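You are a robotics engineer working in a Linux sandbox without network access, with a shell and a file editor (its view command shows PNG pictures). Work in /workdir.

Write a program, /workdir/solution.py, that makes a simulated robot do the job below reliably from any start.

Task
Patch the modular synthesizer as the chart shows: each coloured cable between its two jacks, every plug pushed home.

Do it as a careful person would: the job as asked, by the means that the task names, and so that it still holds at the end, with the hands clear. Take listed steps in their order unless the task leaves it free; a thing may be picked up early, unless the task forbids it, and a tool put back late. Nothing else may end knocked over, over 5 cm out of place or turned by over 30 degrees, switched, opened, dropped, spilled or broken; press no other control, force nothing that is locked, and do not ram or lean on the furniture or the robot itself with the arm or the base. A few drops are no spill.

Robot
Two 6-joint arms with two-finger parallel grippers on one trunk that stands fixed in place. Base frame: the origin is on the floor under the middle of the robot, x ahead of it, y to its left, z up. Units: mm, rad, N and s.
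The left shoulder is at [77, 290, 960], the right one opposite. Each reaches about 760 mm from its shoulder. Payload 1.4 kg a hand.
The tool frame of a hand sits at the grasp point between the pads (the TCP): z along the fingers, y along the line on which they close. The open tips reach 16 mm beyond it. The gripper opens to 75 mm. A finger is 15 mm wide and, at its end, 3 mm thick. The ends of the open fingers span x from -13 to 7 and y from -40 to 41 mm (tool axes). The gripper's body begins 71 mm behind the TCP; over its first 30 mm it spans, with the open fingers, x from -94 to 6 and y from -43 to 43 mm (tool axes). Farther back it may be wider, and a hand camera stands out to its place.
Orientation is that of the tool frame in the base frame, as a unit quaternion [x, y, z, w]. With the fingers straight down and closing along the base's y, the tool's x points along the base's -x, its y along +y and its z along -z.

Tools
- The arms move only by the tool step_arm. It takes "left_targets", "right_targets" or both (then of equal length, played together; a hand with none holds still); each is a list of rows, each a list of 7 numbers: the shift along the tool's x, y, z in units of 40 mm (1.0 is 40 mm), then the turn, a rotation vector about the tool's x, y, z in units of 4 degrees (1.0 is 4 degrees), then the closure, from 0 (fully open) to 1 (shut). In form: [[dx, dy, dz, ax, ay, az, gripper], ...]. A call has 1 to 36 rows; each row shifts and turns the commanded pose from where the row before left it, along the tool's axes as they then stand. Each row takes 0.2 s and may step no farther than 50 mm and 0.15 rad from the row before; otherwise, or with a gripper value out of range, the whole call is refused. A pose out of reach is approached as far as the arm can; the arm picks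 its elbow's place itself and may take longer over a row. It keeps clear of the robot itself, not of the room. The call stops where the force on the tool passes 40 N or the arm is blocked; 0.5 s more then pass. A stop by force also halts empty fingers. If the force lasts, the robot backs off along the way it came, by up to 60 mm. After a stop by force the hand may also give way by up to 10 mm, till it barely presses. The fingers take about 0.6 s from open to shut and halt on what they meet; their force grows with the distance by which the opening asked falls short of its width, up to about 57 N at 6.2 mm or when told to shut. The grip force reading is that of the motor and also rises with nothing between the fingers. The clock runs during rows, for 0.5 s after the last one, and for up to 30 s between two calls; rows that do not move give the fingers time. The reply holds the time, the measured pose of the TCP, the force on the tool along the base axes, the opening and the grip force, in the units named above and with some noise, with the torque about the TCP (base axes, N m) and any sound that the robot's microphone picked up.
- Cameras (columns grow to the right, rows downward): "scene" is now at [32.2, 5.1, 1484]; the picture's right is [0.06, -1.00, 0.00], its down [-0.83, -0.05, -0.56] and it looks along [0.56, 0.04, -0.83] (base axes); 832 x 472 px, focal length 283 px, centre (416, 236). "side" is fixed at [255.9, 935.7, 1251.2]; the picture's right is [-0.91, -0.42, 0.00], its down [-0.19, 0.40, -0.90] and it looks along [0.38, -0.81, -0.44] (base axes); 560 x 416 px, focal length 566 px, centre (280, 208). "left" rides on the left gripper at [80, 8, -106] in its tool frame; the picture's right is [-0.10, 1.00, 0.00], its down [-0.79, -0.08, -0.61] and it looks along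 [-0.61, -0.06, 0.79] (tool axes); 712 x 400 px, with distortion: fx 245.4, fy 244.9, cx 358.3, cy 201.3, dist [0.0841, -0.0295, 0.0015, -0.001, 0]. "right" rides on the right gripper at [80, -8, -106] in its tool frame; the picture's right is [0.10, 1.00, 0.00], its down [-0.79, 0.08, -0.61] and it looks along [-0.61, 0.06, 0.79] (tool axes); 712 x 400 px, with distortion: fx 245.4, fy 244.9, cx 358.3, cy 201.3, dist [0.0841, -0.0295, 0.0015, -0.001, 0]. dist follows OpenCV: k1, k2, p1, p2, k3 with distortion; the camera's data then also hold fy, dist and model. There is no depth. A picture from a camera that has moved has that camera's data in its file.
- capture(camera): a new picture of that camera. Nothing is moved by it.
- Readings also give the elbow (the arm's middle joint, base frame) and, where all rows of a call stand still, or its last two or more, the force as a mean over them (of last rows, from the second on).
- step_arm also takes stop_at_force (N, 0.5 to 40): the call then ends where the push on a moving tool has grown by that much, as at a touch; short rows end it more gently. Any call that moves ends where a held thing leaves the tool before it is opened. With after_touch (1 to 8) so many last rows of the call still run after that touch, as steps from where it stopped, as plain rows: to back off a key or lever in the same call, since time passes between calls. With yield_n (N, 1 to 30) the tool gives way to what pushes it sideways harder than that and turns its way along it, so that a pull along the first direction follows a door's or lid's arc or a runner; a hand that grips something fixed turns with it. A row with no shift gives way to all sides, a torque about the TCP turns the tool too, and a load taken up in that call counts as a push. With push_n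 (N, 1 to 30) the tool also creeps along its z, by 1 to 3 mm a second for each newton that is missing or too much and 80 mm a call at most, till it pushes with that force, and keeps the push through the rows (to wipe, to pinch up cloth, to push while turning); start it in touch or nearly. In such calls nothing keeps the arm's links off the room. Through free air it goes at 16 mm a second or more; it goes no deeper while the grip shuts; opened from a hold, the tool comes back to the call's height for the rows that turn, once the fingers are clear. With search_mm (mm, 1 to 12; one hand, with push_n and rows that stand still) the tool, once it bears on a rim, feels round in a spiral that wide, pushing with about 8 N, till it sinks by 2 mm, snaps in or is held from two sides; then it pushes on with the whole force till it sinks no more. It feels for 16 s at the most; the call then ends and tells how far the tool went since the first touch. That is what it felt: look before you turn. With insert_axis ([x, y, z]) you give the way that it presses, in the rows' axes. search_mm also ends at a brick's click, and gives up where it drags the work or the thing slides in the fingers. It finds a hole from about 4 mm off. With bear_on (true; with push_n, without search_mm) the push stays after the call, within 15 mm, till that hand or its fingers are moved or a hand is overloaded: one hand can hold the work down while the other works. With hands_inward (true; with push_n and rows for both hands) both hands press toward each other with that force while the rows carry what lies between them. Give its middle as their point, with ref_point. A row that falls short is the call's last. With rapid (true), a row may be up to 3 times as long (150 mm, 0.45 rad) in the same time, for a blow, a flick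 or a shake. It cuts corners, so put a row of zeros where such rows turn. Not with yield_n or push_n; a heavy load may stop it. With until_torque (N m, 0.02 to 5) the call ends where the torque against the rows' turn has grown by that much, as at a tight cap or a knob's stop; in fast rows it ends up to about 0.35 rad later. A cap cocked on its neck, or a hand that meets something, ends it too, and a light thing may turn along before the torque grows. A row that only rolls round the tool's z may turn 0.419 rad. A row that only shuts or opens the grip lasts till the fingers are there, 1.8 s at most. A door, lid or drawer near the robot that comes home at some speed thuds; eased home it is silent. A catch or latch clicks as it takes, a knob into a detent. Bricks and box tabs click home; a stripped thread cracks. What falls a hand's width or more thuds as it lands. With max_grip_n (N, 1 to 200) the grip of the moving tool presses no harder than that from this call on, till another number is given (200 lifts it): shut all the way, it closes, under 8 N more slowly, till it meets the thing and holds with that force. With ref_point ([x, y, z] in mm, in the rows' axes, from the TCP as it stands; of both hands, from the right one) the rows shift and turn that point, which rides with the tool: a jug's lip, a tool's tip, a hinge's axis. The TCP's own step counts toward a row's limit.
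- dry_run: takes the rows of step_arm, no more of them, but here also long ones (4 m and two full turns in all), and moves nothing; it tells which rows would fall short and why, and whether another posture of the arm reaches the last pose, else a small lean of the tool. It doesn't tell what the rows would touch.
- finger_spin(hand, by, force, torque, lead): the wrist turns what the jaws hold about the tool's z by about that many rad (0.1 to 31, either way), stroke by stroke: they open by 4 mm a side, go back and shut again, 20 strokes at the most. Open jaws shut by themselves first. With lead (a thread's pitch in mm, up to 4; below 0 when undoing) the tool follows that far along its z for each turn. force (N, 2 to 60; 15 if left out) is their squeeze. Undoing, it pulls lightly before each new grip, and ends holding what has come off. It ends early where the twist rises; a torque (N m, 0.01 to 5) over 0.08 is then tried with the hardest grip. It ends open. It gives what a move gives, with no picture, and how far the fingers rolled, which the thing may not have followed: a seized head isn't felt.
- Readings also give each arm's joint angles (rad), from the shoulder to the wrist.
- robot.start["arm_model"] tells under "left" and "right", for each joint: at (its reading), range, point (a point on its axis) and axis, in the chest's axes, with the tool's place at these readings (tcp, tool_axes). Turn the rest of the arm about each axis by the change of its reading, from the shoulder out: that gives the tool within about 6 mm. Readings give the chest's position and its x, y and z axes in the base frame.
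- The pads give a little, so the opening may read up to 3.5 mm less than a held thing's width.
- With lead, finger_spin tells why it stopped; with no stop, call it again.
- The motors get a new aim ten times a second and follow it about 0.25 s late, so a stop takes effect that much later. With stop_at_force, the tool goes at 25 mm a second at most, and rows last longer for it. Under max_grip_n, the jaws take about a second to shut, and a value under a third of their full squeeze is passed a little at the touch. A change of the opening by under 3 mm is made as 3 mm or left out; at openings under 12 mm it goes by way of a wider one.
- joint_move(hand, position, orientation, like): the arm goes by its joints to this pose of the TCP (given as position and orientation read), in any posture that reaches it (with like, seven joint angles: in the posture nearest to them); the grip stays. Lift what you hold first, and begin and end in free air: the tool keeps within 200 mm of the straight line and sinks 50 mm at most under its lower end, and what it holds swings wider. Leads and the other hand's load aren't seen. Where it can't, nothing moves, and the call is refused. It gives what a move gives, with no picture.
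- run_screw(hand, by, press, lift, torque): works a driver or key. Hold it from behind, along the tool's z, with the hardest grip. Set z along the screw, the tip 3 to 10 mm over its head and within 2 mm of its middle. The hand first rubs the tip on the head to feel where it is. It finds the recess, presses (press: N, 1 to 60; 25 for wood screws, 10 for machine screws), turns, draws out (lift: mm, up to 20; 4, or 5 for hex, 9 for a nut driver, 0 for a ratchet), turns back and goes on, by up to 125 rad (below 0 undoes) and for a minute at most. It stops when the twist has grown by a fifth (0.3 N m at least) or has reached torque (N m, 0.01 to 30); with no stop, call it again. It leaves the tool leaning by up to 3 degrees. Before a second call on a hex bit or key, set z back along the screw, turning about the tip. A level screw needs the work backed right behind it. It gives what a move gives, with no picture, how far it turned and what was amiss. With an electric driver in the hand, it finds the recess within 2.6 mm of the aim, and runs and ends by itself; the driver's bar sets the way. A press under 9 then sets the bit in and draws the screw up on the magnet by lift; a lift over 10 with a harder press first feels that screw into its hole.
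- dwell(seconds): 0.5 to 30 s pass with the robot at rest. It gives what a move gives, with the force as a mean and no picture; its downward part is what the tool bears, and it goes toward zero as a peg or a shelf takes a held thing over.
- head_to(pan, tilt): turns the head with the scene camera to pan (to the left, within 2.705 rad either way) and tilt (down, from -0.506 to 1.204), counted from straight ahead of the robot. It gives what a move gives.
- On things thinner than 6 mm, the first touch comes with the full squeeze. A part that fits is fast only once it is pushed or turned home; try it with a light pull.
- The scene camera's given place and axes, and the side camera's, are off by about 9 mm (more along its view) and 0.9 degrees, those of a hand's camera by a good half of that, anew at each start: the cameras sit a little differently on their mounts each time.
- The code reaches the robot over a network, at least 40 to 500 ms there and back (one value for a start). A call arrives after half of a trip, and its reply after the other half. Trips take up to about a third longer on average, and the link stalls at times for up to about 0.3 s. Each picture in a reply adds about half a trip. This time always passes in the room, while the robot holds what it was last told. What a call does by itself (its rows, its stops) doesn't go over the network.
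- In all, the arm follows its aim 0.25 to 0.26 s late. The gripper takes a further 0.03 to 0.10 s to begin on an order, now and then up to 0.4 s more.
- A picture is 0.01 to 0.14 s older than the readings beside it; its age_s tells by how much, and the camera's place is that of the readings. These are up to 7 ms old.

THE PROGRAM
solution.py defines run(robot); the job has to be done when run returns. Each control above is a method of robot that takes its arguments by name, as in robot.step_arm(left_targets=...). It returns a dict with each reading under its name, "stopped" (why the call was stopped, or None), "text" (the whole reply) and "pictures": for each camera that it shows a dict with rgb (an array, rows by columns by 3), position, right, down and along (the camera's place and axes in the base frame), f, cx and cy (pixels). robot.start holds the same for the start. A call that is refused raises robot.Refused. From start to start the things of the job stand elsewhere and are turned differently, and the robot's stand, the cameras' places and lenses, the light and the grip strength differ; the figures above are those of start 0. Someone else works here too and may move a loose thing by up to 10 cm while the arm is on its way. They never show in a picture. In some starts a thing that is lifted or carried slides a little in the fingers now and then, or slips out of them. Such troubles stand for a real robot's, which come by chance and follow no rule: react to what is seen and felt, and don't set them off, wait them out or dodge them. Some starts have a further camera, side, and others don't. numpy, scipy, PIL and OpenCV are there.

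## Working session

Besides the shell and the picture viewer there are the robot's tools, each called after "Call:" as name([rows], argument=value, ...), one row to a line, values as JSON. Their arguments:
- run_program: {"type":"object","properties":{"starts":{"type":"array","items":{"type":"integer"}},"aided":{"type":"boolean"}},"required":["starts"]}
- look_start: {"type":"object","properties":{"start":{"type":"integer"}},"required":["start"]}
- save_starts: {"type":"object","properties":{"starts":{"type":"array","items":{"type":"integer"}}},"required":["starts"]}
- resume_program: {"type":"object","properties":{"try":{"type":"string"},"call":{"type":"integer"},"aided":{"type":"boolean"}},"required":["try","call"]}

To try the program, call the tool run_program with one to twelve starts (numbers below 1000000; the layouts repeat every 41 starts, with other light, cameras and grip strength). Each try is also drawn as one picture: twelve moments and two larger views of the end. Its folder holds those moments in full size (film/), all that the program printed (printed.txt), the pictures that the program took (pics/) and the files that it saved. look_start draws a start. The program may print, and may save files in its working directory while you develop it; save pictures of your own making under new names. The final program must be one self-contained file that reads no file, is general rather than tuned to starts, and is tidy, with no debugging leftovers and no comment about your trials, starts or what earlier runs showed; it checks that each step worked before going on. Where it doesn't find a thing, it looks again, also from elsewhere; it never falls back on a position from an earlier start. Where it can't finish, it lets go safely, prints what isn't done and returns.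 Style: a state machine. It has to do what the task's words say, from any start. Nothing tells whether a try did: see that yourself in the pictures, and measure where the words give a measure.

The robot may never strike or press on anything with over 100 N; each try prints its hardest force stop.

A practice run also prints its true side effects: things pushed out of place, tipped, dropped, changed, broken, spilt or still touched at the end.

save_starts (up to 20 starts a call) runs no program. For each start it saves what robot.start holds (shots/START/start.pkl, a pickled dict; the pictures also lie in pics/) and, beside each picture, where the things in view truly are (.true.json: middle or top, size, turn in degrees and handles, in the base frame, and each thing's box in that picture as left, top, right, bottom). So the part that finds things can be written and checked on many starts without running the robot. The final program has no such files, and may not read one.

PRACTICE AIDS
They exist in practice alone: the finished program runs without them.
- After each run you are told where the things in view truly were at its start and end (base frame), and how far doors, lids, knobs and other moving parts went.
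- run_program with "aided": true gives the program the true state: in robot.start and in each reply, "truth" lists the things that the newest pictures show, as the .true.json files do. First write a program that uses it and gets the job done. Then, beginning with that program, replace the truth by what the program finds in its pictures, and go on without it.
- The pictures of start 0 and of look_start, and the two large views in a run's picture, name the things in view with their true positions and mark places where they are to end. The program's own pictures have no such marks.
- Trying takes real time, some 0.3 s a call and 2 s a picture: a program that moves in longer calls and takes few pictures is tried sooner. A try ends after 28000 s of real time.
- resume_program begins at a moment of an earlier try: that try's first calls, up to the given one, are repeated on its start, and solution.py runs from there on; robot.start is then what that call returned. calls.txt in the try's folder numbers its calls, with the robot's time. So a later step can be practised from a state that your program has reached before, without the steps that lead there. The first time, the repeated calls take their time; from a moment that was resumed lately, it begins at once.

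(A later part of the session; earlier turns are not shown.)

Call:
resume_program(try="runs/020_start3", call=71, aided=true)

```text
start 3: the program ran to its end; ended at 486 s after 230 calls; force stops 0; side effects: modular board is still touched; modular red a is still touched; modular red b is still touched; modular red cable is still touched; picture: runs/021_start3/film.png
truly, at the start (base frame, mm): yellow synth cable middle [476.0, -87.0, 751.0]; yellow mini plug middle [367.0, -61.0, 754.0], turned -94.0 degrees; yellow mini plug middle [364.0, -97.0, 754.0], turned -94.0 degrees; red synth cable middle [471.0, -157.0, 751.0]; red mini plug middle [361.0, -131.0, 754.0], turned -94.0 degrees; red mini plug middle [359.0, -167.0, 754.0], turned -94.0 degrees; blue synth cable middle [461.0, -297.0, 751.0]; blue mini plug middle [351.0, -271.0, 754.0], turned -94.0 degrees; blue mini plug middle [349.0, -307.0, 754.0], turned -94.0 degrees; green synth cable middle [481.0, -18.0, 751.0]; green mini plug middle [372.0, 8.0, 754.0], turned -94.0 degrees; green mini plug middle [369.0, -27.0, 754.0], turned -94.0 degrees; purple synth cable middle [466.0, -227.0, 751.0]; purple mini plug middle [356.0, -201.0, 754.0], turned -94.0 degrees; purple mini plug middle [354.0, -237.0, 754.0], turned -94.0 degrees; modular gain knob middle [499.0, 143.0, 796.0], turned to 218.0 degrees (shut 0.0, open 270.0)
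truly, at the end (base frame, mm): yellow synth cable middle [488.0, 402.0, 828.0]; yellow mini plug middle [421.0, 361.0, 799.0], turned -9.0 degrees; yellow mini plug middle [423.0, 427.0, 799.0], turned 72.0 degrees; red synth cable middle [488.0, -68.0, 801.0]; red mini plug middle [420.0, -66.0, 852.0], turned -17.0 degrees; red mini plug middle [386.0, -149.0, 754.0], turned -59.0 degrees; blue synth cable middle [461.0, -297.0, 751.0]; blue mini plug middle [351.0, -271.0, 754.0], turned -94.0 degrees; blue mini plug middle [349.0, -307.0, 754.0], turned -94.0 degrees; green synth cable middle [480.0, 321.0, 817.0]; green mini plug middle [416.0, 229.0, 799.0], turned -6.0 degrees; green mini plug middle [465.0, 409.0, 799.0], turned 78.0 degrees; purple synth cable middle [466.0, -227.0, 751.0]; purple mini plug middle [356.0, -201.0, 754.0], turned -94.0 degrees; purple mini plug middle [354.0, -237.0, 754.0], turned -94.0 degrees; cable board middle [444.0, -155.0, 744.0], turned -94.0 degrees
truly, parts that move: modular gain knob turns from 0 (shut) to 270 (open) degrees: 218 at the start, 218 to 218 on the way, 218 at the end; modular tempo knob turns from 0 (shut) to 270 (open) degrees: 70 at the start, 70 to 70 on the way, 70 at the end; modular decay knob turns from 0 (shut) to 270 (open) degrees: 181 at the start, 181 to 181 on the way, 181 at the end; modular cutoff knob turns from 0 (shut) to 270 (open) degrees: 144 at the start, 144 to 144 on the way, 144 at the end; modular tune knob turns from 0 (shut) to 270 (open) degrees: 107 at the start, 107 to 107 on the way, 107 at the end
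1] aimed [-0.5 -2. ] at [-2.24 -1.85  3.08] pressed [-0.28 -0.68 -6.68] [-0.6 -0.8 -2.4]
[263 t421 w212] found 10 moved [ 0.09  0.47 -0.29]
[263 t421 w212] HIT [-0.35 -0.19 -6.93]
[263 t421 w212] ===== seat
   #264 step_arm {'stop_at_force': 17} ['heard: snap', "stopped in row 13 (left hand): the force on the tool changed by as much as was asked; the commanded pose now lies on the row's line, as far along as the tool got"]
[264 t426 w215] seat [ -0.52  -0.85 -14.24] [-1.6 -0.4  5.9]
[264 t426 w215]    truth-est [ 0.97 -0.49  0.24] in plug frame [-0.99 -0.44 -0.24] tilt 1 est 0
[264 t426 w215] ===== release
[267 t429 w217] seated 0.9267527461051941 [ 0.    0.26 -0.14]
[267 t429 w217]    truth-est [-0.51 -1.31  0.  ] in plug frame [ 0.46 -1.33  0.  ] tilt 0 est 0
[269 t432 w218] ===== decide
[269 t432 w218] ===== find
[271 t437 w220] [(array([ 350.49, -130.48,  754.  ]), 1.0), (array([ 347.6, -166.9,  754. ]), 1.0), (array([386.05, 103.92, 754.  ]), 0.61)]
[271 t437 w220] ===== pick
[273 t440 w222]    truth-est [ 0.38 -1.3   0.  ] in plug frame [ 0.   -1.27 -0.47] tilt 90 est 90
[277 t447 w223] 0.4228341060097292
   #278 step_arm {'stop_at_force': 6} ["stopped in row 5 (right hand): the force on the tool changed by as much as was asked; the commanded pose now lies on the row's line, as far along as the tool got"]
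[278 t449 w224] touch [ 4.03 -1.27  0.73] [ 334.93 -129.22  751.42]
[279 t451 w224] gap 2.0 [ 3.81 -1.52  0.31]
[280 t452 w225] ===== decide
[280 t452 w225] ===== present
[280 t452 w225] station [412.17 -87.14 851.85] [ 0.22  0.84 -0.5 ]
[281 t457 w228] ===== take
[282 t457 w229] 0.978465735912323 [-0.34 -3.23  1.61]
[284 t460 w231] 0.9869197010993958 [ 0.19 -3.18  1.81] [-0.01 -0.36 -0.  ]
[284 t460 w231]    truth-est [ 1.46  0.29 -2.25] in plug frame [-1.33  2.25  0.66] tilt 57 est 57
[285 t462 w232] 1.0263203351057382 R moved [0.61 0.13 0.41]
[286 t464 w233] gaps 8.5 2.0 [-0.05 -1.48 -0.48]
[288 t467 w235] ===== decide
[288 t467 w235] ===== pick
[290 t472 w239]    truth-est [-0.15 -2.13 -0.  ] in plug frame [-0.   -1.74  1.23] tilt 90 est 90
[295 t480 w244] 0.8860492355047286
   #296 step_arm {'stop_at_force': 6} ["stopped in row 4 (right hand): the force on the tool changed by as much as was asked; the commanded pose now lies on the row's line, as far along as the tool got"]
[296 t481 w245] touch [ 4.01 -0.22  0.38] [ 365.32 -158.3   751.38]
[297 t483 w246] gap 8.5 [ 3.97 -1.22 -0.17]
[297 t483 w246] SETBACK pick the fingers did not get the pin
```

```bash
cd /workdir && ls && wc -l src/*.py && cat build.sh && cat src/a_head.py src/b_panel.py
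```

```text
build.sh
pics
runs
shots
solution.py
src
start0
tmp
  160 src/a_head.py
  185 src/b_panel.py
  312 src/c_arm.py
  103 src/d_plug.py
  403 src/e_job.py
   72 src/z_dev.py
 1235 total
#!/bin/bash
# usage: build.sh [checkpoint [state]]
cd /workdir
cat src/a_head.py src/b_panel.py src/c_arm.py src/d_plug.py src/e_job.py src/z_dev.py > solution.py
echo "RESUME='$( [ -n "$1" ] && realpath $1)';RESUME_STATE='$2'" >> solution.py
[ -f tmp/extra.py ] && cat tmp/extra.py >> solution.py
python3 -c "import ast;ast.parse(open('solution.py').read())"
import copy

import cv2
import numpy as np
from scipy.optimize import least_squares
from scipy.spatial.transform import Rotation

# ---------------------------------------------------------------- geometry

UP = np.array([0.0, 0.0, 1.0])


def turn(vector):
    """The rotation matrix of a rotation vector (rad)."""
    return cv2.Rodrigues(np.asarray(vector, float))[0]


def turn_vector(matrix):
    return Rotation.from_matrix(matrix).as_rotvec()


def about_x(degrees):
    return turn([np.radians(degrees), 0, 0])


def about_y(degrees):
    return turn([0, np.radians(degrees), 0])


def about_z(degrees):
    return turn([0, 0, np.radians(degrees)])


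def unit(vector):
    vector = np.asarray(vector, float)
    return vector / np.maximum(np.linalg.norm(vector, axis=-1, keepdims=True), 1e-9)


def norm(vector):
    return float(np.linalg.norm(vector))


def heading(vector):
    return float(np.degrees(np.arctan2(vector[1], vector[0])))


def wrap(degrees):
    return (degrees + 180.0) % 360.0 - 180.0


class Pose:
    """A frame: its origin p and its axes, the columns of R."""

    def __init__(self, p=(0, 0, 0), R=None):
        self.p = np.array(p, float)
        self.R = np.eye(3) if R is None else np.array(R, float)

    def __matmul__(self, other):
        return Pose(self.R @ other.p + self.p, self.R @ other.R)

    def __call__(self, points):
        return np.asarray(points, float) @ self.R.T + self.p

    def inv(self):
        return Pose(-self.R.T @ self.p, self.R.T)

    def shifted(self, shift):
        return Pose(self.p + shift, self.R)

    def nudged(self, twist):
        """Shifted by twist[:3] and turned about its own origin by twist[3:]."""
        return Pose(self.p + twist[:3], turn(twist[3:]) @ self.R)

    def minus(self, other):
        """The twist that nudges other onto this pose."""
        return np.r_[self.p - other.p, turn_vector(self.R @ other.R.T)]


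def hand_axes(yaw, forward, sideways=0.0):
    """Tool axes with the fingers down, then leaned forward and sideways and turned by yaw (degrees)."""
    return about_z(yaw) @ about_x(sideways) @ about_y(-forward) @ np.diag([-1.0, 1.0, -1.0])


# Hue and its tolerance (degrees), and the saturations between which a pixel comes to count as that colour.
COLOURS = {"green": (127, 36, 0.15, 0.35), "yellow": (44, 13, 0.50, 0.64), "red": (2, 12, 0.30, 0.55),
           "purple": (277, 30, 0.18, 0.35), "blue": (220, 22, 0.27, 0.45)}


class View:
    """A picture and the camera that took it."""

    def __init__(self, picture):
        self.rgb = np.ascontiguousarray(picture["rgb"], np.uint8)
        self.height, self.width = self.rgb.shape[:2]
        self.focal = np.array([picture["f"], picture.get("fy", picture["f"])], float)
        self.centre = np.array([picture["cx"], picture["cy"]], float)
        self.dist = np.array(picture.get("dist", np.zeros(5)), float)
        u, _, vt = np.linalg.svd(np.column_stack([picture[k] for k in ("right", "down", "along")]))
        self.pose = Pose(picture["position"], u @ vt)
        self.tints = {}

    def tint(self, colour):
        """How much each pixel has this colour, from 0 to 1."""
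        if colour not in self.tints:
            middle, tolerance, pale, full = COLOURS[colour]
            rgb = cv2.GaussianBlur(self.rgb.astype(np.float32), (0, 0), 0.6)
            hue = cv2.cvtColor(rgb, cv2.COLOR_RGB2HSV)[..., 0]
            saturation = np.ptp(rgb, axis=2) / (rgb.max(axis=2) + 10)
            self.tints[colour] = np.float32(np.clip((saturation - pale) / (full - pale), 0, 1)
                                            * np.clip(2.5 - 2 * np.abs(wrap(hue - middle)) / tolerance, 0, 1))
        return self.tints[colour]

    def chroma(self, colour):
        """How far each pixel is from grey toward this colour. Blur does not shift this image's edges."""
        toward = unit(np.cos(np.radians(COLOURS[colour][0] - np.array([0, 120, 240]))))
        return cv2.GaussianBlur(np.float32(self.rgb @ toward), (0, 0), 0.6)

    def at(self, pose):
        """The same picture with the camera taken to be at this pose."""
        other = copy.copy(self)
        other.pose = pose
        return other

    def _distort(self, x, y):
        k1, k2, p1, p2, k3 = self.dist
        r2 = np.minimum(x * x + y * y, 3.2)
        radial = 1 + r2 * (k1 + r2 * (k2 + r2 * k3))
        return (x * radial + 2 * p1 * x * y + p2 * (r2 + 2 * x * x),
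                y * radial + p1 * (r2 + 2 * y * y) + 2 * p2 * x * y)

    def project(self, points):
        local = (np.asarray(points, float) - self.pose.p) @ self.pose.R
        depth = np.maximum(local[..., 2], 1.0)
        pixels = np.stack(self._distort(local[..., 0] / depth, local[..., 1] / depth), -1)
        return np.where(local[..., 2:] > 1.0, pixels * self.focal + self.centre, -1e4)

    def rays(self, pixels):
        seen = (np.asarray(pixels, float) - self.centre) / self.focal
        x, y = seen[..., 0], seen[..., 1]
        for _ in range(6):
            dx, dy = self._distort(x, y)
            x, y = x + (seen[..., 0] - dx), y + (seen[..., 1] - dy)
        return unit(np.stack([x, y, np.ones_like(x)], -1)) @ self.pose.R.T

    def on_level(self, pixels, z):
        """Where the rays through these pixels meet the level plane at height z."""
        rays = self.rays(pixels)
        reach = (z - self.pose.p[2]) / np.minimum(rays[..., 2], -1e-3)
        return self.pose.p + rays * reach[..., None]

    def shows(self, pixels, margin=0):
        u, v = pixels[..., 0], pixels[..., 1]
        return (u >= margin) & (v >= margin) & (u < self.width - margin) & (v < self.height - margin)

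    def sample(self, points, image=None):
        """The picture (or an image of its size) at a two-dimensional grid of points."""
        pixels = self.project(points).astype(np.float32)
        return cv2.remap(self.rgb if image is None else image, pixels[..., 0], pixels[..., 1], cv2.INTER_LINEAR)


# ---------------------------------------------------------------- the synthesizer's panel
# Panel frame: origin in the middle of the panel's face, x toward its knobs, y to the left, z up.

PANEL_Z = 788.0
MODULES = {"STEPS": ("PITCH", "GATE", "CLOCK"), "OSCILLATOR": ("PITCH", "RAMP", "PULSE"),
           "FILTER": ("INPUT", "OUTPUT", "CUTOFF"), "ENVELOPE": ("GATE", "OUTPUT", "INVERT"),
           "VOLUME": ("INPUT", "OUTPUT", "LEVEL")}
MODULE_Y = 132.0 - 66.0 * np.arange(5)
JACKS = {f"{module} {label}": np.array([x, middle + dy, 0.0])
         for (module, labels), middle in zip(MODULES.items(), MODULE_Y)
         for label, (x, dy) in zip(labels, ((-50.0, 16.5), (-50.0, -16.5), (-8.0, 0.0)))}
KNOBS = np.array([[36.0, y, 0.0] for y in MODULE_Y])
LANDMARKS = np.array(list(JACKS.values()) + [[x, y, 0.0] for x in (-70.0, 70.0) for y in MODULE_Y[1:] + 33])
DRAWING_SCALE = 4.0
DRAWING_HALF = np.array([100.0, 200.0])


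def draw_panel():
    """The panel as seen from above, its knob side at the top."""
    image = np.full((*(2 * DRAWING_SCALE * DRAWING_HALF).astype(int), 3), 120, np.uint8)

    def fixed(x, y):
        return tuple(int(round(16 * ((half - v) * DRAWING_SCALE - 0.5))) for half, v in zip(DRAWING_HALF[::-1], (y, x)))

    def box(x0, y0, x1, y1, colour):
        cv2.rectangle(image, fixed(x0, y0), fixed(x1, y1), colour, -1, cv2.LINE_AA, 4)

    def disc(x, y, radius, grey):
        cv2.circle(image, fixed(x, y), int(16 * DRAWING_SCALE * radius), (grey,) * 3, -1, cv2.LINE_AA, 4)

    def write(x, y, text, width, height):
        canvas = np.zeros((60, 60 * len(text)), np.uint8)
        cv2.putText(canvas, text, (5, 50), cv2.FONT_HERSHEY_SIMPLEX, 1.6, 255, 5)
        left, top, w, h = cv2.boundingRect(canvas)
        size = (int(width * DRAWING_SCALE), int(height * DRAWING_SCALE))
        ink = cv2.resize(canvas[top:top + h, left:left + w], size, interpolation=cv2.INTER_AREA)[..., None] / 255.0
        u, v = (int(round(c / 16 - s / 2 + 0.5)) for c, s in zip(fixed(x, y), size))
        area = image[v:v + size[1], u:u + size[0]]
        area[:] = area * (1 - ink) + 60 * ink

    box(-100, 165, -75, -165, (50, 50, 50))
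    for side in (1, -1):
        box(-78, 165 * side, 78, 179 * side, (170, 60, 30))
    for index, (module, y) in enumerate(zip(MODULES, MODULE_Y)):
        box(-75, y + 33, 75, y - 33, (226, 216, 186) if index % 2 else (215, 215, 218))
        write(62.5, y, module, min(5.9 * len(module) + 4, 54), 6.5)
        disc(36, y, 10, 35)
        for dx in (-71.2, 71.2):
            disc(dx, y + 27, 2, 150)
            disc(dx, y - 27, 2, 150)
    for y in MODULE_Y[1:] + 33:
        box(-75, y + 0.15, 75, y - 0.15, (90, 90, 90))
    for name, (x, y, _) in JACKS.items():
        label = name.split()[1]
        write(x - 12.6, y, label, min(5.5 * len(label) - 1.3 * label.count("I") ** 0.5 * 2, 27.7), 5.2)
        for radius, grey in ((6.2, 115), (3.0, 170), (2.0, 25)):
            disc(x, y, radius, grey)
    return image


PANEL_DRAWING = draw_panel()
PANEL_GREY = cv2.cvtColor(PANEL_DRAWING, cv2.COLOR_RGB2GRAY).astype(np.float32)


def level_grid(centre, half, step, z):
    """Points on a level plane, laid out as a picture from above with x at its top and y at its left."""
    xs = centre[0] + np.arange(half[0] - step / 2, -half[0], -step)
    ys = centre[1] + np.arange(half[1] - step / 2, -half[1], -step)
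    x, y = np.meshgrid(xs, ys, indexing="ij")
    return np.stack([x, y, np.full_like(x, z)], -1)


def search_panel(view, guess, turns):
    """Where the panel lies near a guess, turned from it by one of `turns`, and how well it matches (0 to 1)."""
    def features(rgb):
        light = np.log(rgb.astype(np.float32) + 12)
        return np.dstack([light.mean(2), 1.5 * (light[..., 0] - light[..., 1]), light[..., 1] - light[..., 2]])

    step = 2.5
    drawing = cv2.resize(PANEL_DRAWING, None, fx=0.1, fy=0.1, interpolation=cv2.INTER_AREA)[9:-9, 8:-8]
    drawing = features(cv2.GaussianBlur(drawing, (0, 0), 0.7))
    grid = level_grid((0, 0), (300, 460), step, 0.0)
    best = (-1.0, None)
    for yaw in turns:
        frame = guess @ Pose(R=about_z(yaw))
        scores = cv2.matchTemplate(features(view.sample(frame(grid))), drawing, cv2.TM_CCOEFF_NORMED)
        _, score, _, (u, v) = cv2.minMaxLoc(scores)
        if score > best[0]:
            corner = grid[v, u] - [(drawing.shape[0] - 1) * step / 2, (drawing.shape[1] - 1) * step / 2, 0]
            best = (score, Pose(frame(corner), frame.R))
    return best[1], best[0]


def peak(scores):
    """The place of the highest score, to a fraction of a cell, and that score."""
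    _, top, _, (u, v) = cv2.minMaxLoc(scores)
    place = np.array([u, v], float)
    for axis, (line, i) in enumerate(((scores[v], u), (scores[:, u], v))):
        if 0 < i < len(line) - 1:
            place[axis] += 0.5 * (line[i + 1] - line[i - 1]) / max(2 * top - line[i - 1] - line[i + 1], 1e-6)
    return place, top


def landmark_scores(view, grey, radius):
    """For each landmark in view (the view is in the panel frame): its expected pixel and its match at each shift."""
    pad = 2 * radius + 40
    padded = cv2.copyMakeBorder(grey, pad, pad, pad, pad, cv2.BORDER_REPLICATE)
    found = []
    for mark in LANDMARKS:
        pixel = view.project(mark)
        corners = view.project(mark + np.array([[9, 12, 0], [9, -12, 0], [-9, 12, 0], [-9, -12, 0]]))
        if not view.shows(pixel, 6 - radius // 2) or corners.min() < -1e3:
            continue
        half = np.clip(np.abs(corners - pixel).max(0), 4, 24).astype(int)
        middle = np.round(pixel).astype(int)
        u, v = np.meshgrid(*(m + (np.arange(3 * (2 * h + 1)) - 3 * h - 1) / 3 for m, h in zip(middle, half)))
        spots = ((DRAWING_HALF - view.on_level(np.stack([u, v], -1), 0.0)[..., :2]) * DRAWING_SCALE - 0.5)
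        spots = spots.astype(np.float32)
        patch = cv2.remap(PANEL_GREY, spots[..., 1], spots[..., 0], cv2.INTER_LINEAR, borderMode=cv2.BORDER_REPLICATE)
        patch = cv2.GaussianBlur(patch, (0, 0), 2.2)[1::3, 1::3]
        low, high = middle - half - radius + pad, middle + half + radius + pad + 1
        window = padded[low[1]:high[1], low[0]:high[0]]
        found.append((mark, pixel, cv2.matchTemplate(window, patch, cv2.TM_CCOEFF_NORMED)))
    return found


def fit_camera(view, expected, root, marks, pixels):
    """The camera pose that puts the marks at these pixels; `root` is a root of its covariance about `expected`."""
    def misfit(z):
        miss = (view.at(expected.nudged(root @ z)).project(marks) - pixels) / 0.3
        length = np.linalg.norm(miss, axis=1, keepdims=True) + 1e-9
        return np.r_[(miss * np.sqrt(4 * np.log1p(length ** 2 / 4)) / length).ravel(), z]

    start = np.linalg.solve(root, view.pose.minus(expected))
    return expected.nudged(root @ least_squares(misfit, start, max_nfev=15).x)


def likely_cameras(view, grey, root):
    """The few camera poses, drawn from the expected spread, at which the landmarks match best."""
    def shifts(marks):
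        return np.stack([view.at(view.pose.nudged(0.1 * column)).project(marks) - view.project(marks)
                         for column in root.T], -1) / 0.1

    inside = LANDMARKS[view.shows(view.project(LANDMARKS))]
    if len(inside) < 4:
        return []
    radius = int(np.clip(3 * np.median(np.linalg.norm(shifts(inside), axis=2).max(1)), 6, 70))
    found = landmark_scores(view, grey, radius)
    slopes = shifts(np.array([mark for mark, _, _ in found]))
    random = np.random.default_rng(0)
    draws = 1.3 * random.normal(size=(12000, 6))
    for share in (0.1, 0.05, 0.025):
        slop = np.ones((2 * int(share * radius + 1) + 1,) * 2, np.uint8)
        total = -0.01 * np.sum(draws ** 2, axis=1)
        for slope, (_, _, scores) in zip(slopes, found):
            u, v = np.clip(np.round(slope @ draws.T).astype(int) + radius, 0, 2 * radius)
            total += cv2.dilate(np.maximum(scores - 0.3, 0) ** 2, slop)[v, u]
        best = draws[np.argsort(-total)[:300]]
        draws = np.repeat(best, 30, axis=0) + 2 * share * random.normal(size=(9000, 6))
    chosen = []
    for draw in best:
        if len(chosen) < 3 and all(np.abs(slopes @ (draw - other)).max() > 8 for other in chosen):
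            chosen.append(draw)
    return [view.pose.nudged(root @ draw) for draw in chosen]


def track_panel(view, covariance):
    """Finds the landmarks in a view given in the panel frame. Returns those that fit and their pixels."""
    grey = cv2.cvtColor(view.rgb, cv2.COLOR_RGB2GRAY).astype(np.float32)
    root = np.linalg.cholesky(covariance + np.diag([1, 1, 1, 2e-5, 2e-5, 2e-5]))
    best = (0.0, [], [])
    for pose in likely_cameras(view, grey, root):
        for reach in (6, 3):
            found = [(mark, pixel, *peak(scores)) for mark, pixel, scores in landmark_scores(view.at(pose), grey, reach)]
            found = [(mark, pixel + place - reach, score) for mark, pixel, place, score in found if score > 0.55]
            if len(found) < 4:
                break
            marks, pixels, scores = map(np.array, zip(*found))
            pose = fit_camera(view.at(pose), view.pose, root, marks, pixels)
        else:
            good = np.linalg.norm(view.at(pose).project(marks) - pixels, axis=1) < 1.0
            best = max(best, (np.sum(scores[good] - 0.45), marks[good], pixels[good]), key=lambda entry: entry[0])
    return best[1:]
```

```bash
cd /workdir && cat src/c_arm.py
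```

```text
# ---------------------------------------------------------------- arms

class Kinematics:
    """The six turning joints of one arm: swivel, shoulder, elbow, wrist pitch, wrist yaw and roll."""

    def __init__(self, model, chest):
        self.used = [i for i, axis in enumerate(model["axis"]) if norm(axis) > 0.5]
        self.home = np.array(model["at"], float)[self.used]
        self.limits = np.array(model["range"], float)[self.used]
        self.points = np.array(model["point"], float)[self.used] + chest
        self.axes = unit(np.array(model["axis"], float)[self.used])
        u, _, vt = np.linalg.svd(np.array(model["tool_axes"], float).T)
        self.tool = Pose(np.array(model["tcp"]) + chest, u @ vt)
        # The arm is laid out straight ahead with its fingers down; solve() counts from there.
        self.ahead = np.array([0.0, *self.home[1:4], np.pi / 2, 0.0])
        fingers = self.chain(self.ahead)[0].R[:, 2]
        self.ahead[3] += np.arctan2(fingers[0], -fingers[2])
        tool, points, axes = self.chain(self.ahead)
        wrist = points[4] + axes[4] * ((points[5] - points[4]) @ axes[4])
        self.wrist = tool.inv()(wrist)
        self.signs = np.sign([axes[0, 2], 1, 1, 1, axes[4, 0], axes[5, 2]])
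        corners = [complex(p[0] - points[0, 0], -p[2]) for p in (*points[1:4], wrist)]
        self.shoulder, self.links = corners[0], np.diff(corners)
        self.limits[2, 0] = np.angle(self.links[0] / self.links[1]) + self.ahead[2] + 0.3

    def chain(self, joints):
        """The tool's pose, and each joint's point and axis."""
        R, p = np.eye(3), np.zeros(3)
        points, axes = np.empty((6, 3)), np.empty((6, 3))
        for i in range(6):
            points[i], axes[i] = R @ self.points[i] + p, R @ self.axes[i]
            step = turn(axes[i] * (joints[i] - self.home[i]))
            R, p = step @ R, step @ (p - points[i]) + points[i]
        return Pose(p, R) @ self.tool, points, axes

    def forward(self, joints):
        return self.chain(joints)[0]

    def solve(self, goal):
        """The joint angles for a tool pose; spare() tells whether the arm can take them."""
        wrist = goal(self.wrist) - [*self.points[0, :2], 0]
        swivel = np.arctan2(wrist[1], wrist[0])
        R = turn([0, 0, -swivel]) @ goal.R
        yaw, pitch, roll = np.arcsin(R[1, 2]), np.arctan2(-R[0, 2], -R[2, 2]), np.arctan2(-R[1, 0], R[1, 1])
        span = complex(np.hypot(*wrist[:2]), -wrist[2]) - self.links[2] * np.exp(1j * pitch) - self.shoulder
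        upper, fore = np.abs(self.links[:2])
        cosine = (abs(span) ** 2 - upper ** 2 - fore ** 2) / (2 * upper * fore)
        bend = np.arccos(np.clip(cosine, -1, 1)) - max(cosine - 1, 0)
        shoulder = np.angle(span / (upper + fore * np.exp(1j * bend)) / self.links[0])
        elbow = bend - np.angle(self.links[1] / self.links[0])
        return self.ahead + self.signs * [swivel, shoulder, elbow, pitch - shoulder - elbow, yaw, roll]

    def spare(self, joints):
        """How far (rad) the joints are from the nearest limit; below 0 they are beyond it."""
        return float(min((joints - self.limits[:, 0]).min(), (self.limits[:, 1] - joints).min()))

    def droop(self, joints):
        """The turn that the hand's weight adds, unread, in the wrist's gears."""
        tool, points, axes = self.chain(joints)
        levers = np.sum(np.cross(tool([-40, 0, -100]) - points, -UP) * axes, axis=1)
        return np.array([0, 0, 0, 0.0055, 0.004, 0]) * np.tanh(levers / 15)


SIDES = ("left", "right")


class Calibration:
    """A Kalman filter over what the readings miss: the errors of both arms and the panel's place."""

    OFFSETS, PLAY, GAINS, MOUNT, SHIFT, LEAN = (slice(i, i + n) for i, n in
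                                                ((0, 6), (6, 6), (12, 6), (18, 6), (24, 3), (27, 2)))
    ARM_SPREAD = np.r_[np.radians([1, 1, 1, 2.7, 2.7, 2.7]), 0.0012, 0.0012, 0.0012, 0.003, 0.003, 0.004,
                       0.002, 0.006, 0.006, 0.004, 0.005, 0.002, 5, 5, 5, np.radians([0.6, 0.6, 0.6]),
                       3.5, 3.5, 3.5, np.radians([0.7, 0.7])]
    PANEL_SPREAD = np.array([15, 15, 0, 0, 0, np.radians(2)])
    PARTS = {"left": np.arange(0, 29), "right": np.arange(29, 58), "panel": np.arange(58, 64)}

    def __init__(self, arms):
        self.arms = arms
        self.state, self.covariance = np.zeros(64), np.eye(64)
        self.panel_guess = None
        self.sightings = []

    def errors(self, side, state=None):
        return (self.state if state is None else state)[self.PARTS[side]] * self.ARM_SPREAD

    def foot(self, side, errors):
        """How the whole arm is displaced, given that the tool's place is read about right in its home posture."""
        kinematics, lean = self.arms[side].kinematics, turn([*errors[self.LEAN], 0])
        at_home = kinematics.forward(kinematics.home + errors[self.OFFSETS])
        return Pose(kinematics.tool.p + errors[self.SHIFT] - lean @ at_home.p, lean)

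    def slips(self, side, errors, joints):
        return errors[self.OFFSETS] + errors[self.PLAY] + errors[self.GAINS] * (joints - self.arms[side].kinematics.home)

    def hand(self, side, joints, state=None):
        """The tool's true pose at these joint angles (readings with their droop)."""
        errors = self.errors(side, state)
        return self.foot(side, errors) @ self.arms[side].kinematics.forward(joints + self.slips(side, errors, joints))

    def mount(self, side, state=None):
        return self.arms[side].mount.nudged(self.errors(side, state)[self.MOUNT])

    def camera(self, side, joints, state=None):
        return self.hand(side, joints, state) @ self.mount(side, state)

    def joints(self, side, pose):
        """The joint readings at which the tool truly has this pose."""
        errors, kinematics = self.errors(side), self.arms[side].kinematics
        true = kinematics.solve(self.foot(side, errors).inv() @ pose)
        return true - self.slips(side, errors, true - errors[self.OFFSETS]) - kinematics.droop(true)

    def panel(self, state=None):
        return self.panel_guess.nudged((self.state if state is None else state)[self.PARTS["panel"]] * self.PANEL_SPREAD)

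    def loosen(self, indices, kept):
        self.state[indices] *= kept
        self.covariance[indices] *= kept
        self.covariance[:, indices] *= kept
        self.covariance[indices, indices] += 1 - kept ** 2

    def place_panel(self, guess):
        self.panel_guess = guess
        self.loosen(self.PARTS["panel"], 0.0)

    def moved(self, side, angle):
        self.loosen(self.PARTS[side][self.PLAY], np.exp(-angle / 0.3))

    def slopes(self, parts, function, state):
        """The derivative of a function of the state that depends on the named parts of it."""
        value = function(state)
        slopes = np.zeros((len(value), len(state)))
        for i in np.concatenate([self.PARTS[part] for part in parts]):
            slopes[:, i] = (function(state + 0.01 * (np.arange(len(state)) == i)) - value) / 0.01
        return slopes

    def sight_panel(self, view):
        """Learns from the panel's landmarks in a hand's view. Returns how many of them were found."""
        def camera(state):
            return self.panel(state).inv() @ self.camera(view.side, view.joints, state)

        parts, expected = (view.side, "panel"), camera(self.state)
        slopes = self.slopes(parts, lambda state: camera(state).minus(expected), self.state)
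        marks, pixels = track_panel(view.at(expected), slopes @ self.covariance @ slopes.T)
        if len(marks) < 6:
            return 0
        return len(marks) * self.learn(parts, lambda state: (view.at(camera(state)).project(marks) - pixels).ravel() / 0.4)

    def weigh(self, parts, misfit, anchor):
        """The state and its information after a measurement, which is taken as linear about `anchor`."""
        slopes = self.slopes(parts, misfit, anchor)
        prior = np.linalg.inv(self.covariance)
        information = prior + slopes.T @ slopes
        return anchor - np.linalg.solve(information, slopes.T @ misfit(anchor) + prior @ (anchor - self.state)), information

    def learn(self, parts, misfit, limit=40.0):
        """Takes in a measurement, given as its misfit (in standard deviations) for a state. Tells if it was credible."""
        state = self.state
        for _ in range(3):
            state, information = self.weigh(parts, misfit, state)
        self.surprise = (state - self.state) @ np.linalg.solve(self.covariance, state - self.state)
        if self.surprise > limit:
            return False
        self.state, self.covariance = state, np.linalg.inv(information)
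        self.sightings = [*self.sightings, (parts, misfit)]
        return True

    def revise(self):
        """Works through the sightings again, now that it is known where to linearise them."""
        anchor = self.state
        self.state, self.covariance = np.zeros_like(anchor), np.eye(len(anchor))
        for parts, misfit in self.sightings:
            for side in SIDES:
                self.moved(side, np.inf)
            self.state, information = self.weigh(parts, misfit, anchor)
            self.covariance = np.linalg.inv(information)


class Arm:
    """One arm's model, its last reading and what it was last told."""

    def __init__(self, side, start):
        self.side = side
        self.kinematics = Kinematics(start["arm_model"][side], np.array(start["chest position"]))
        self.take(start)
        self.aim = self.reading
        self.mount = self.reading.inv() @ View(start["pictures"][side]).pose
        self.closure = 1.0 if self.gap < 12 else max(0.0, 1 - self.gap / 75)

    def take(self, reply):
        self.read(Pose(reply[self.side + "_position"], Rotation.from_quat(reply[self.side + "_orientation"]).as_matrix()))
        self.gap = reply[self.side + "_finger_gap"]
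        self.force = np.array(reply[self.side + "_force"], float)

    def read(self, pose):
        self.reading = pose
        joints = self.kinematics.solve(pose)
        self.joints = joints + self.kinematics.droop(joints)

    def rows(self, path):
        steps = [a.inv() @ b for a, b in zip(path, path[1:])]
        return [[*map(float, step.p / 40), *map(float, np.degrees(turn_vector(step.R)) / 4), self.closure] for step in steps]

    def nearest(self, path):
        """The pose on a commanded path that is nearest to the reading."""
        poses = [a.nudged(b.minus(a) * u) for a, b in zip(path, path[1:]) for u in np.linspace(0, 1, 11)]
        return min(poses, key=lambda pose: norm(pose.minus(self.reading) * [1, 1, 1, 50, 50, 50]))

    def resync(self):
        """After a move through free air: draws the record of the commanded pose toward where the arm came to rest."""
        miss = self.reading.minus(self.aim)
        self.aim = self.aim.nudged(miss * (0.9 if norm(miss[:3]) > 10 or norm(miss[3:]) > 0.08 else 0.2))


class Rig:
    """Moves the two arms to true poses and takes pictures from true places."""

    def __init__(self, robot):
        self.robot = robot
        self.arms = {side: Arm(side, robot.start) for side in SIDES}
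        self.known = Calibration(self.arms)

    def pose(self, side):
        return self.known.hand(side, self.arms[side].joints)

    def spare(self, side, pose):
        return self.arms[side].kinematics.spare(self.known.joints(side, pose))

    def look(self, side):
        arm = self.arms[side]
        view = View(self.robot.capture(camera=side)["pictures"][side])
        arm.read(view.pose @ arm.mount.inv())
        view.side, view.joints = side, arm.joints
        return self.placed(view)

    def placed(self, view, state=None):
        """A hand's view, set where its camera truly was as far as that is known now."""
        return view.at(self.known.camera(view.side, view.joints, state))

    def play(self, paths, rest=0, **options):
        """Sends the arms along lists of commanded poses, all of one length, and then lets them rest."""
        paths = {side: [self.arms[side].aim, *path] for side, path in paths.items()}
        paths = {side: path + path[-1:] * rest for side, path in paths.items()}
        count = len(next(iter(paths.values()))) - 1
        size = -(-count // -(-count // 36))
        for first in range(0, count, size):
            parts = {side: path[first:first + size + 1] for side, path in paths.items()}
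            reply = self.robot.step_arm(**{side + "_targets": self.arms[side].rows(part) for side, part in parts.items()},
                                        **options)
            for side, arm in self.arms.items():
                before = arm.joints
                arm.take(reply)
                self.known.moved(side, np.abs(arm.joints - before).max())
                if side in parts:
                    arm.aim = arm.nearest(parts[side]) if reply["stopped"] else parts[side][-1]
            if reply["stopped"]:
                break
        return reply

    def route(self, side, goal):
        """The way to a true pose, as a function from 0 to 1: a straight line wherever the arm can follow one."""
        kinematics, aim = self.arms[side].kinematics, self.arms[side].aim
        first, last = kinematics.solve(aim), np.clip(self.known.joints(side, goal), *(kinematics.limits + [0.02, -0.02]).T)
        end = kinematics.forward(last)

        def by_joints(u):
            return kinematics.forward(first + u * (last - first))

        def straight(u):
            return Pose(aim.p + u * (end.p - aim.p), by_joints(u).R)

        room = min(kinematics.spare(first), kinematics.spare(last), 0.04) - 0.02
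        fits = all(kinematics.spare(kinematics.solve(straight(u))) > room for u in np.linspace(0.1, 0.9, 7))
        return straight if fits else by_joints

    def move(self, goals, pace=40.0, rest=0, **options):
        """Moves the given hands together to true poses, by at most `pace` mm a row."""
        routes = {side: self.route(side, goal) for side, goal in goals.items()}
        count = 1
        for route in routes.values():
            poses = [route(u) for u in np.linspace(0, 1, 9)]
            steps = np.array([b.minus(a) for a, b in zip(poses, poses[1:])])
            count = max(count, 8 * np.linalg.norm(steps[:, :3], axis=1).max() / pace,
                        8 * np.linalg.norm(steps[:, 3:], axis=1).max() / 0.125)
        speeds = np.ones(int(np.ceil(count)))
        if pace > 10 and count > 1:
            speeds = np.r_[0.5, speeds[1:], 0.4, 0.1]
        shares = np.cumsum(speeds) / speeds.sum()
        reply = self.play({side: [route(u) for u in shares] for side, route in routes.items()}, rest, **options)
        if rest and not reply["stopped"]:
            for side in goals:
                self.arms[side].resync()
        return reply

    def settle(self, side, goal, within=0.8, tries=4):
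        """Corrects for the joints' friction until the tool is at the goal's place. Returns the distance left."""
        arm = self.arms[side]
        for _ in range(tries):
            miss = goal.minus(self.pose(side))
            if norm(miss[:3]) < within or norm(miss[:3]) > 40:
                break
            twist = 0.7 * miss[3:] * min(1.0, 0.15 / norm(miss[3:])) * (norm(miss[3:]) > 0.03)
            self.play({side: [arm.aim.nudged(np.r_[0.8 * miss[:3], twist])]})
        return norm(goal.p - self.pose(side).p)

    def open(self, side, gap, rest=3):
        """Sets the fingers' opening; 0 grips."""
        self.arms[side].closure = 1 - gap / 75
        if rest:
            self.play({side: []}, rest)
```

```bash
cd /workdir && cat src/d_plug.py src/z_dev.py
```

```text
# ---------------------------------------------------------------- plugs
# Plug frame: origin at the root of the pin, z along the pin, y along the line on which the fingers close on it.

PIN, BODY, BODY_RADIUS = 14.0, 24.5, 4.75


def plug_frame(root, axis, across):
    z = unit(axis)
    x = unit(np.cross(across, z))
    return Pose(root, np.column_stack([x, np.cross(z, x), z]))


def grasp(angle, along, depth):
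    """The tool's pose in the plug frame: the pin points `angle` degrees from the fingers toward the camera,
    and the plug's point at `along` lies `depth` beyond the TCP."""
    R = about_y(-angle)
    return Pose(np.array([0, 0, along]) - R @ [0, 0, depth], R)


def outline_marks(band, whole):
    """Points just inside a plug's outline, then as many just outside it; of its front end alone unless `whole`.
    Each row: along the axis, across it, toward the rim of an end face, and onward in the picture."""
    inner, outer = [], []
    for side in (1, -1):
        widths = [(along, BODY_RADIUS) for along in (np.linspace(2 - BODY, -2, 7) if whole else (-0.5, -2, -3.5))]
        for along, radius in widths + [(-BODY - 4, 3.3), (-BODY - 8, 2.7)] * whole:
            inner.append([along, side * max(radius - band, 0), 0, 0])
            outer.append([along, side * (radius + band), 0, 0])
        for off in (1.0, 2.2, 3.2):
            rim = np.sqrt(BODY_RADIUS ** 2 - off ** 2)
            inner.append([0, side * off, rim, -band])
            outer.append([0, side * off, rim, band])
    return np.array(inner + outer)[..., None]


def outline_scores(view, image, roots, axes, band, whole=True):
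    """For each plug pose, by how much the image is stronger `band` mm inside its outline than outside."""
    sight = unit(roots - 12 * axes - view.pose.p)
    across = unit(np.cross(axes, sight))
    onward = np.cross(sight, across)
    bulge = np.abs(np.sum(axes * sight, axis=1))[:, None, None] * onward[:, None]
    marks = outline_marks(band, whole)
    points = (roots[:, None] + marks[:, 0] * axes[:, None] + marks[:, 1] * across[:, None]
              + marks[:, 2] * bulge + marks[:, 3] * onward[:, None])
    inside, outside = np.split(view.sample(points, image), 2, axis=1)
    return np.mean(inside - outside, axis=1)


def fit_plug(views, colour, guess, spread, whole=True):
    """The pose near a guess at which a plug best matches the views, and its poorest match among them (0 to 1).
    `spread` is the doubt in the guess: along its three axes (mm) and about its x and y (degrees)."""
    def poses(draws):
        offsets = draws * spread
        about = np.radians(offsets[:, 3:])
        axes = np.column_stack([np.sin(about[:, 1]), -np.sin(about[:, 0]), np.cos(about).prod(axis=1)])
        return guess(offsets[:, :3]), unit(axes) @ guess.R.T

    def matches(images, draws, band):
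        return np.array([outline_scores(view, image, *poses(draws), band, whole) for view, image in zip(views, images)])

    def scaled_chroma(view, draws):
        roots, axes = poses(draws)
        image = view.chroma(colour)
        return image / max(np.percentile(view.sample((roots - 3 * axes)[None], image), 70), 4.0)

    random, tints = np.random.default_rng(0), [view.tint(colour) for view in views]
    images, draws = tints, 1.3 * random.normal(size=(4000, 5))
    for band, kept in ((2.5, 100), (2.0, 60), (1.6, 60), (1.5, 60), (1.0, 60), (1.0, 80)):
        best = draws[np.argsort(0.01 * np.sum(draws ** 2, axis=1) - matches(images, draws, band).sum(axis=0))[:kept]]
        if band == 1.6:
            best = best[np.linalg.norm(best - best[0], axis=1) < 2]
            images = [scaled_chroma(view, best) for view in views]
        jitter = np.minimum(0.3, 0.25 * band * np.array([1, 1, 1, 3, 3]) / spread)
        draws = best[random.integers(len(best), size=1200)] + jitter * random.normal(size=(1200, 5))
    draw = best.mean(axis=0, keepdims=True)
    roots, axes = poses(draw)
    return plug_frame(roots[0], axes[0], guess.R[:, 1]), float(matches(tints, draw, 2.2).min())


def lying_plugs(view, colour, z, centre, reach):
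    """The plugs of a colour that lie at height z within reach of a point, best first, each with its match."""
    image = view.tint(colour)
    grid = level_grid(centre, (reach, reach), 2.0, z)
    middles = grid[cv2.blur(view.sample(grid, image), (3, 3)) > 0.55]
    middles = middles[::len(middles) // 1200 + 1]
    angles = np.radians(np.arange(0, 360, 15))
    ways = np.column_stack([np.cos(angles), np.sin(angles), 0 * angles])
    axes = np.tile(ways, (len(middles), 1))
    roots = np.repeat(middles, len(ways), axis=0) + 12 * axes
    scores = outline_scores(view, image, roots, axes, 2.5) if len(roots) else np.zeros(0)
    found = []
    while len(found) < 3 and scores.max(initial=0) > 0.4:
        best = np.argmax(scores)
        middle = roots[best] - 12 * axes[best]
        fits = [fit_plug([view], colour, plug_frame(middle + 12 * axis, axis, np.cross(axis, UP)), [0.1, 2, 6, 8, 0.1])
                for axis in (axes[best], -axes[best])]
        plug, score = max(fits, key=lambda fit: fit[1])
        found.append((plug, score))
        local = plug.inv()(roots - 12 * axes)
        scores[(np.abs(local[:, 1]) < 9) & (np.abs(local[:, 2] + 20) < 35)] = scores[best] = 0
    return sorted(found, key=lambda fit: -fit[1])




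# ---------------------------------------------------------------- development harness
import pickle, time, os
np.set_printoptions(precision=2, suppress=True, linewidth=200)
KEYS = ('t:', 'left_', 'right_', 'chest', 'head', 'left joints', 'right joints')
class Spy:
    def __init__(s, robot, n=0): s.r = robot; s.n = n; s.start = robot.start; s.Refused = robot.Refused; s.t0 = time.time(); s.truth = None; s.t = 0
    def __getattr__(s, name):
        def call(**kw):
            r = getattr(s.r, name)(**kw); s.n += 1; s.truth = r.get('truth', s.truth); s.t = r.get('t', s.t)
            for c, pic in (r.get('pictures') or {}).items():
                import json
                cv2.imwrite('p_%03d_%s.png' % (s.n, c), pic['rgb'][..., ::-1], [cv2.IMWRITE_PNG_COMPRESSION, 1])
                json.dump({k: np.asarray(v).tolist() for k, v in pic.items() if k != 'rgb'}, open('p_%03d_%s.json' % (s.n, c), 'w'))
            notes = [l for l in r['text'].split('\n') if l and not l.startswith(KEYS) and not l.startswith('stops so far')]
            if name != 'capture' and notes: print('   #%d' % s.n, name, {k: v for k, v in kw.items() if 'targets' not in k}, [n[:330] for n in notes])
            return r
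        return call
SPY = [None]
def log(*a): print('[%d t%.0f w%.0f]' % (SPY[0].n, SPY[0].t, time.time() - SPY[0].t0), *a, flush=True)
def freeze(o, memo):
    if isinstance(o, Spy): return ('@spy',)
    if isinstance(o, dict): return {k: freeze(v, memo) for k, v in o.items() if k != 'sightings'}
    if isinstance(o, (list, tuple, set)): return type(o)(freeze(v, memo) for v in o)
    if type(o).__name__ in globals() and hasattr(o, '__dict__') and not isinstance(o, np.ndarray):
        if id(o) in memo: return ('@ref', id(o))
        memo[id(o)] = 1; return ('@obj', id(o), type(o).__name__, freeze(o.__dict__, memo))
    return o
def thaw(o, memo):
    if isinstance(o, tuple) and o and isinstance(o[0], str) and o[0][:1] == '@':
        if o[0] == '@spy': return SPY[0]
        if o[0] == '@ref': return memo[o[1]]
        x = memo[o[1]] = object.__new__(globals()[o[2]]); x.__dict__.update(thaw(o[3], memo))
        if o[2] == 'Calibration': x.sightings = []
        return x
    if isinstance(o, dict): return {k: thaw(v, memo) for k, v in o.items()}
    if isinstance(o, (list, tuple, set)): return type(o)(thaw(v, memo) for v in o)
    return o
def checkpoint(job, state):
    log('=====', state); pickle.dump((SPY[0].n, state, freeze(job, {})), open('ck_%03d_%s.pk' % (SPY[0].n, state), 'wb'))
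def note(tag, view, **kw):
    pickle.dump(dict(tag=tag, n=SPY[0].n, side=getattr(view, 'side', 'scene'), pose=(view.pose.p, view.pose.R), **freeze(kw, {})), open('v_%03d_%s.pk' % (SPY[0].n, tag), 'wb'))
def snap(*cams):
    for c in cams or ('side',):
        try: SPY[0].capture(camera=c)
        except SPY[0].Refused: pass
def true_plugs(col):
    out = []
    for t in SPY[0].truth or []:
        if t['name'] == col + ' mini plug':
            y = np.radians(t['yaw']); a = np.radians(t['tilt']); ax = -np.array([-np.sin(a) * np.sin(y), np.sin(a) * np.cos(y), np.cos(a)])
            out.append((np.array(t['centre']) + 11 * ax, ax))
    return out
def compare(col, P):
    T = [t for t in SPY[0].truth or [] if t['name'] == col + ' mini plug']
    if T:
        c = P([0, 0, -11]); t = min(T, key=lambda t: norm(t['centre'] - c)); e = t['centre'] - c
        log('   truth-est', e, 'in plug frame', P.R.T @ e, 'tilt', t['tilt'], 'est %.0f' % np.degrees(np.arccos(-P.R[2, 2])))
_play = Rig.play
def play(self, paths, rest=0, **kw):
    r = _play(self, paths, rest, **kw)
    if VERBOSE: log('     lag', *[(h[0], np.round(e[:3], 1).tolist(), np.round(np.degrees(e[3:]), 1).tolist(), self.arms[h].force.tolist()) for h in paths for e in [self.arms[h].reading.minus(self.arms[h].aim)]])
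    return r
Rig.play = play
VERBOSE = False
def run(robot):
    spy = SPY[0] = Spy(robot)
    if robot.start.get('t', 99) > 0.5:
        spy.n, state, frozen = pickle.load(open(RESUME, 'rb')); job = thaw(frozen, {}); state = RESUME_STATE or state
    else: job, state = Job(spy), 'survey'
    job.work(state, checkpoint)
```

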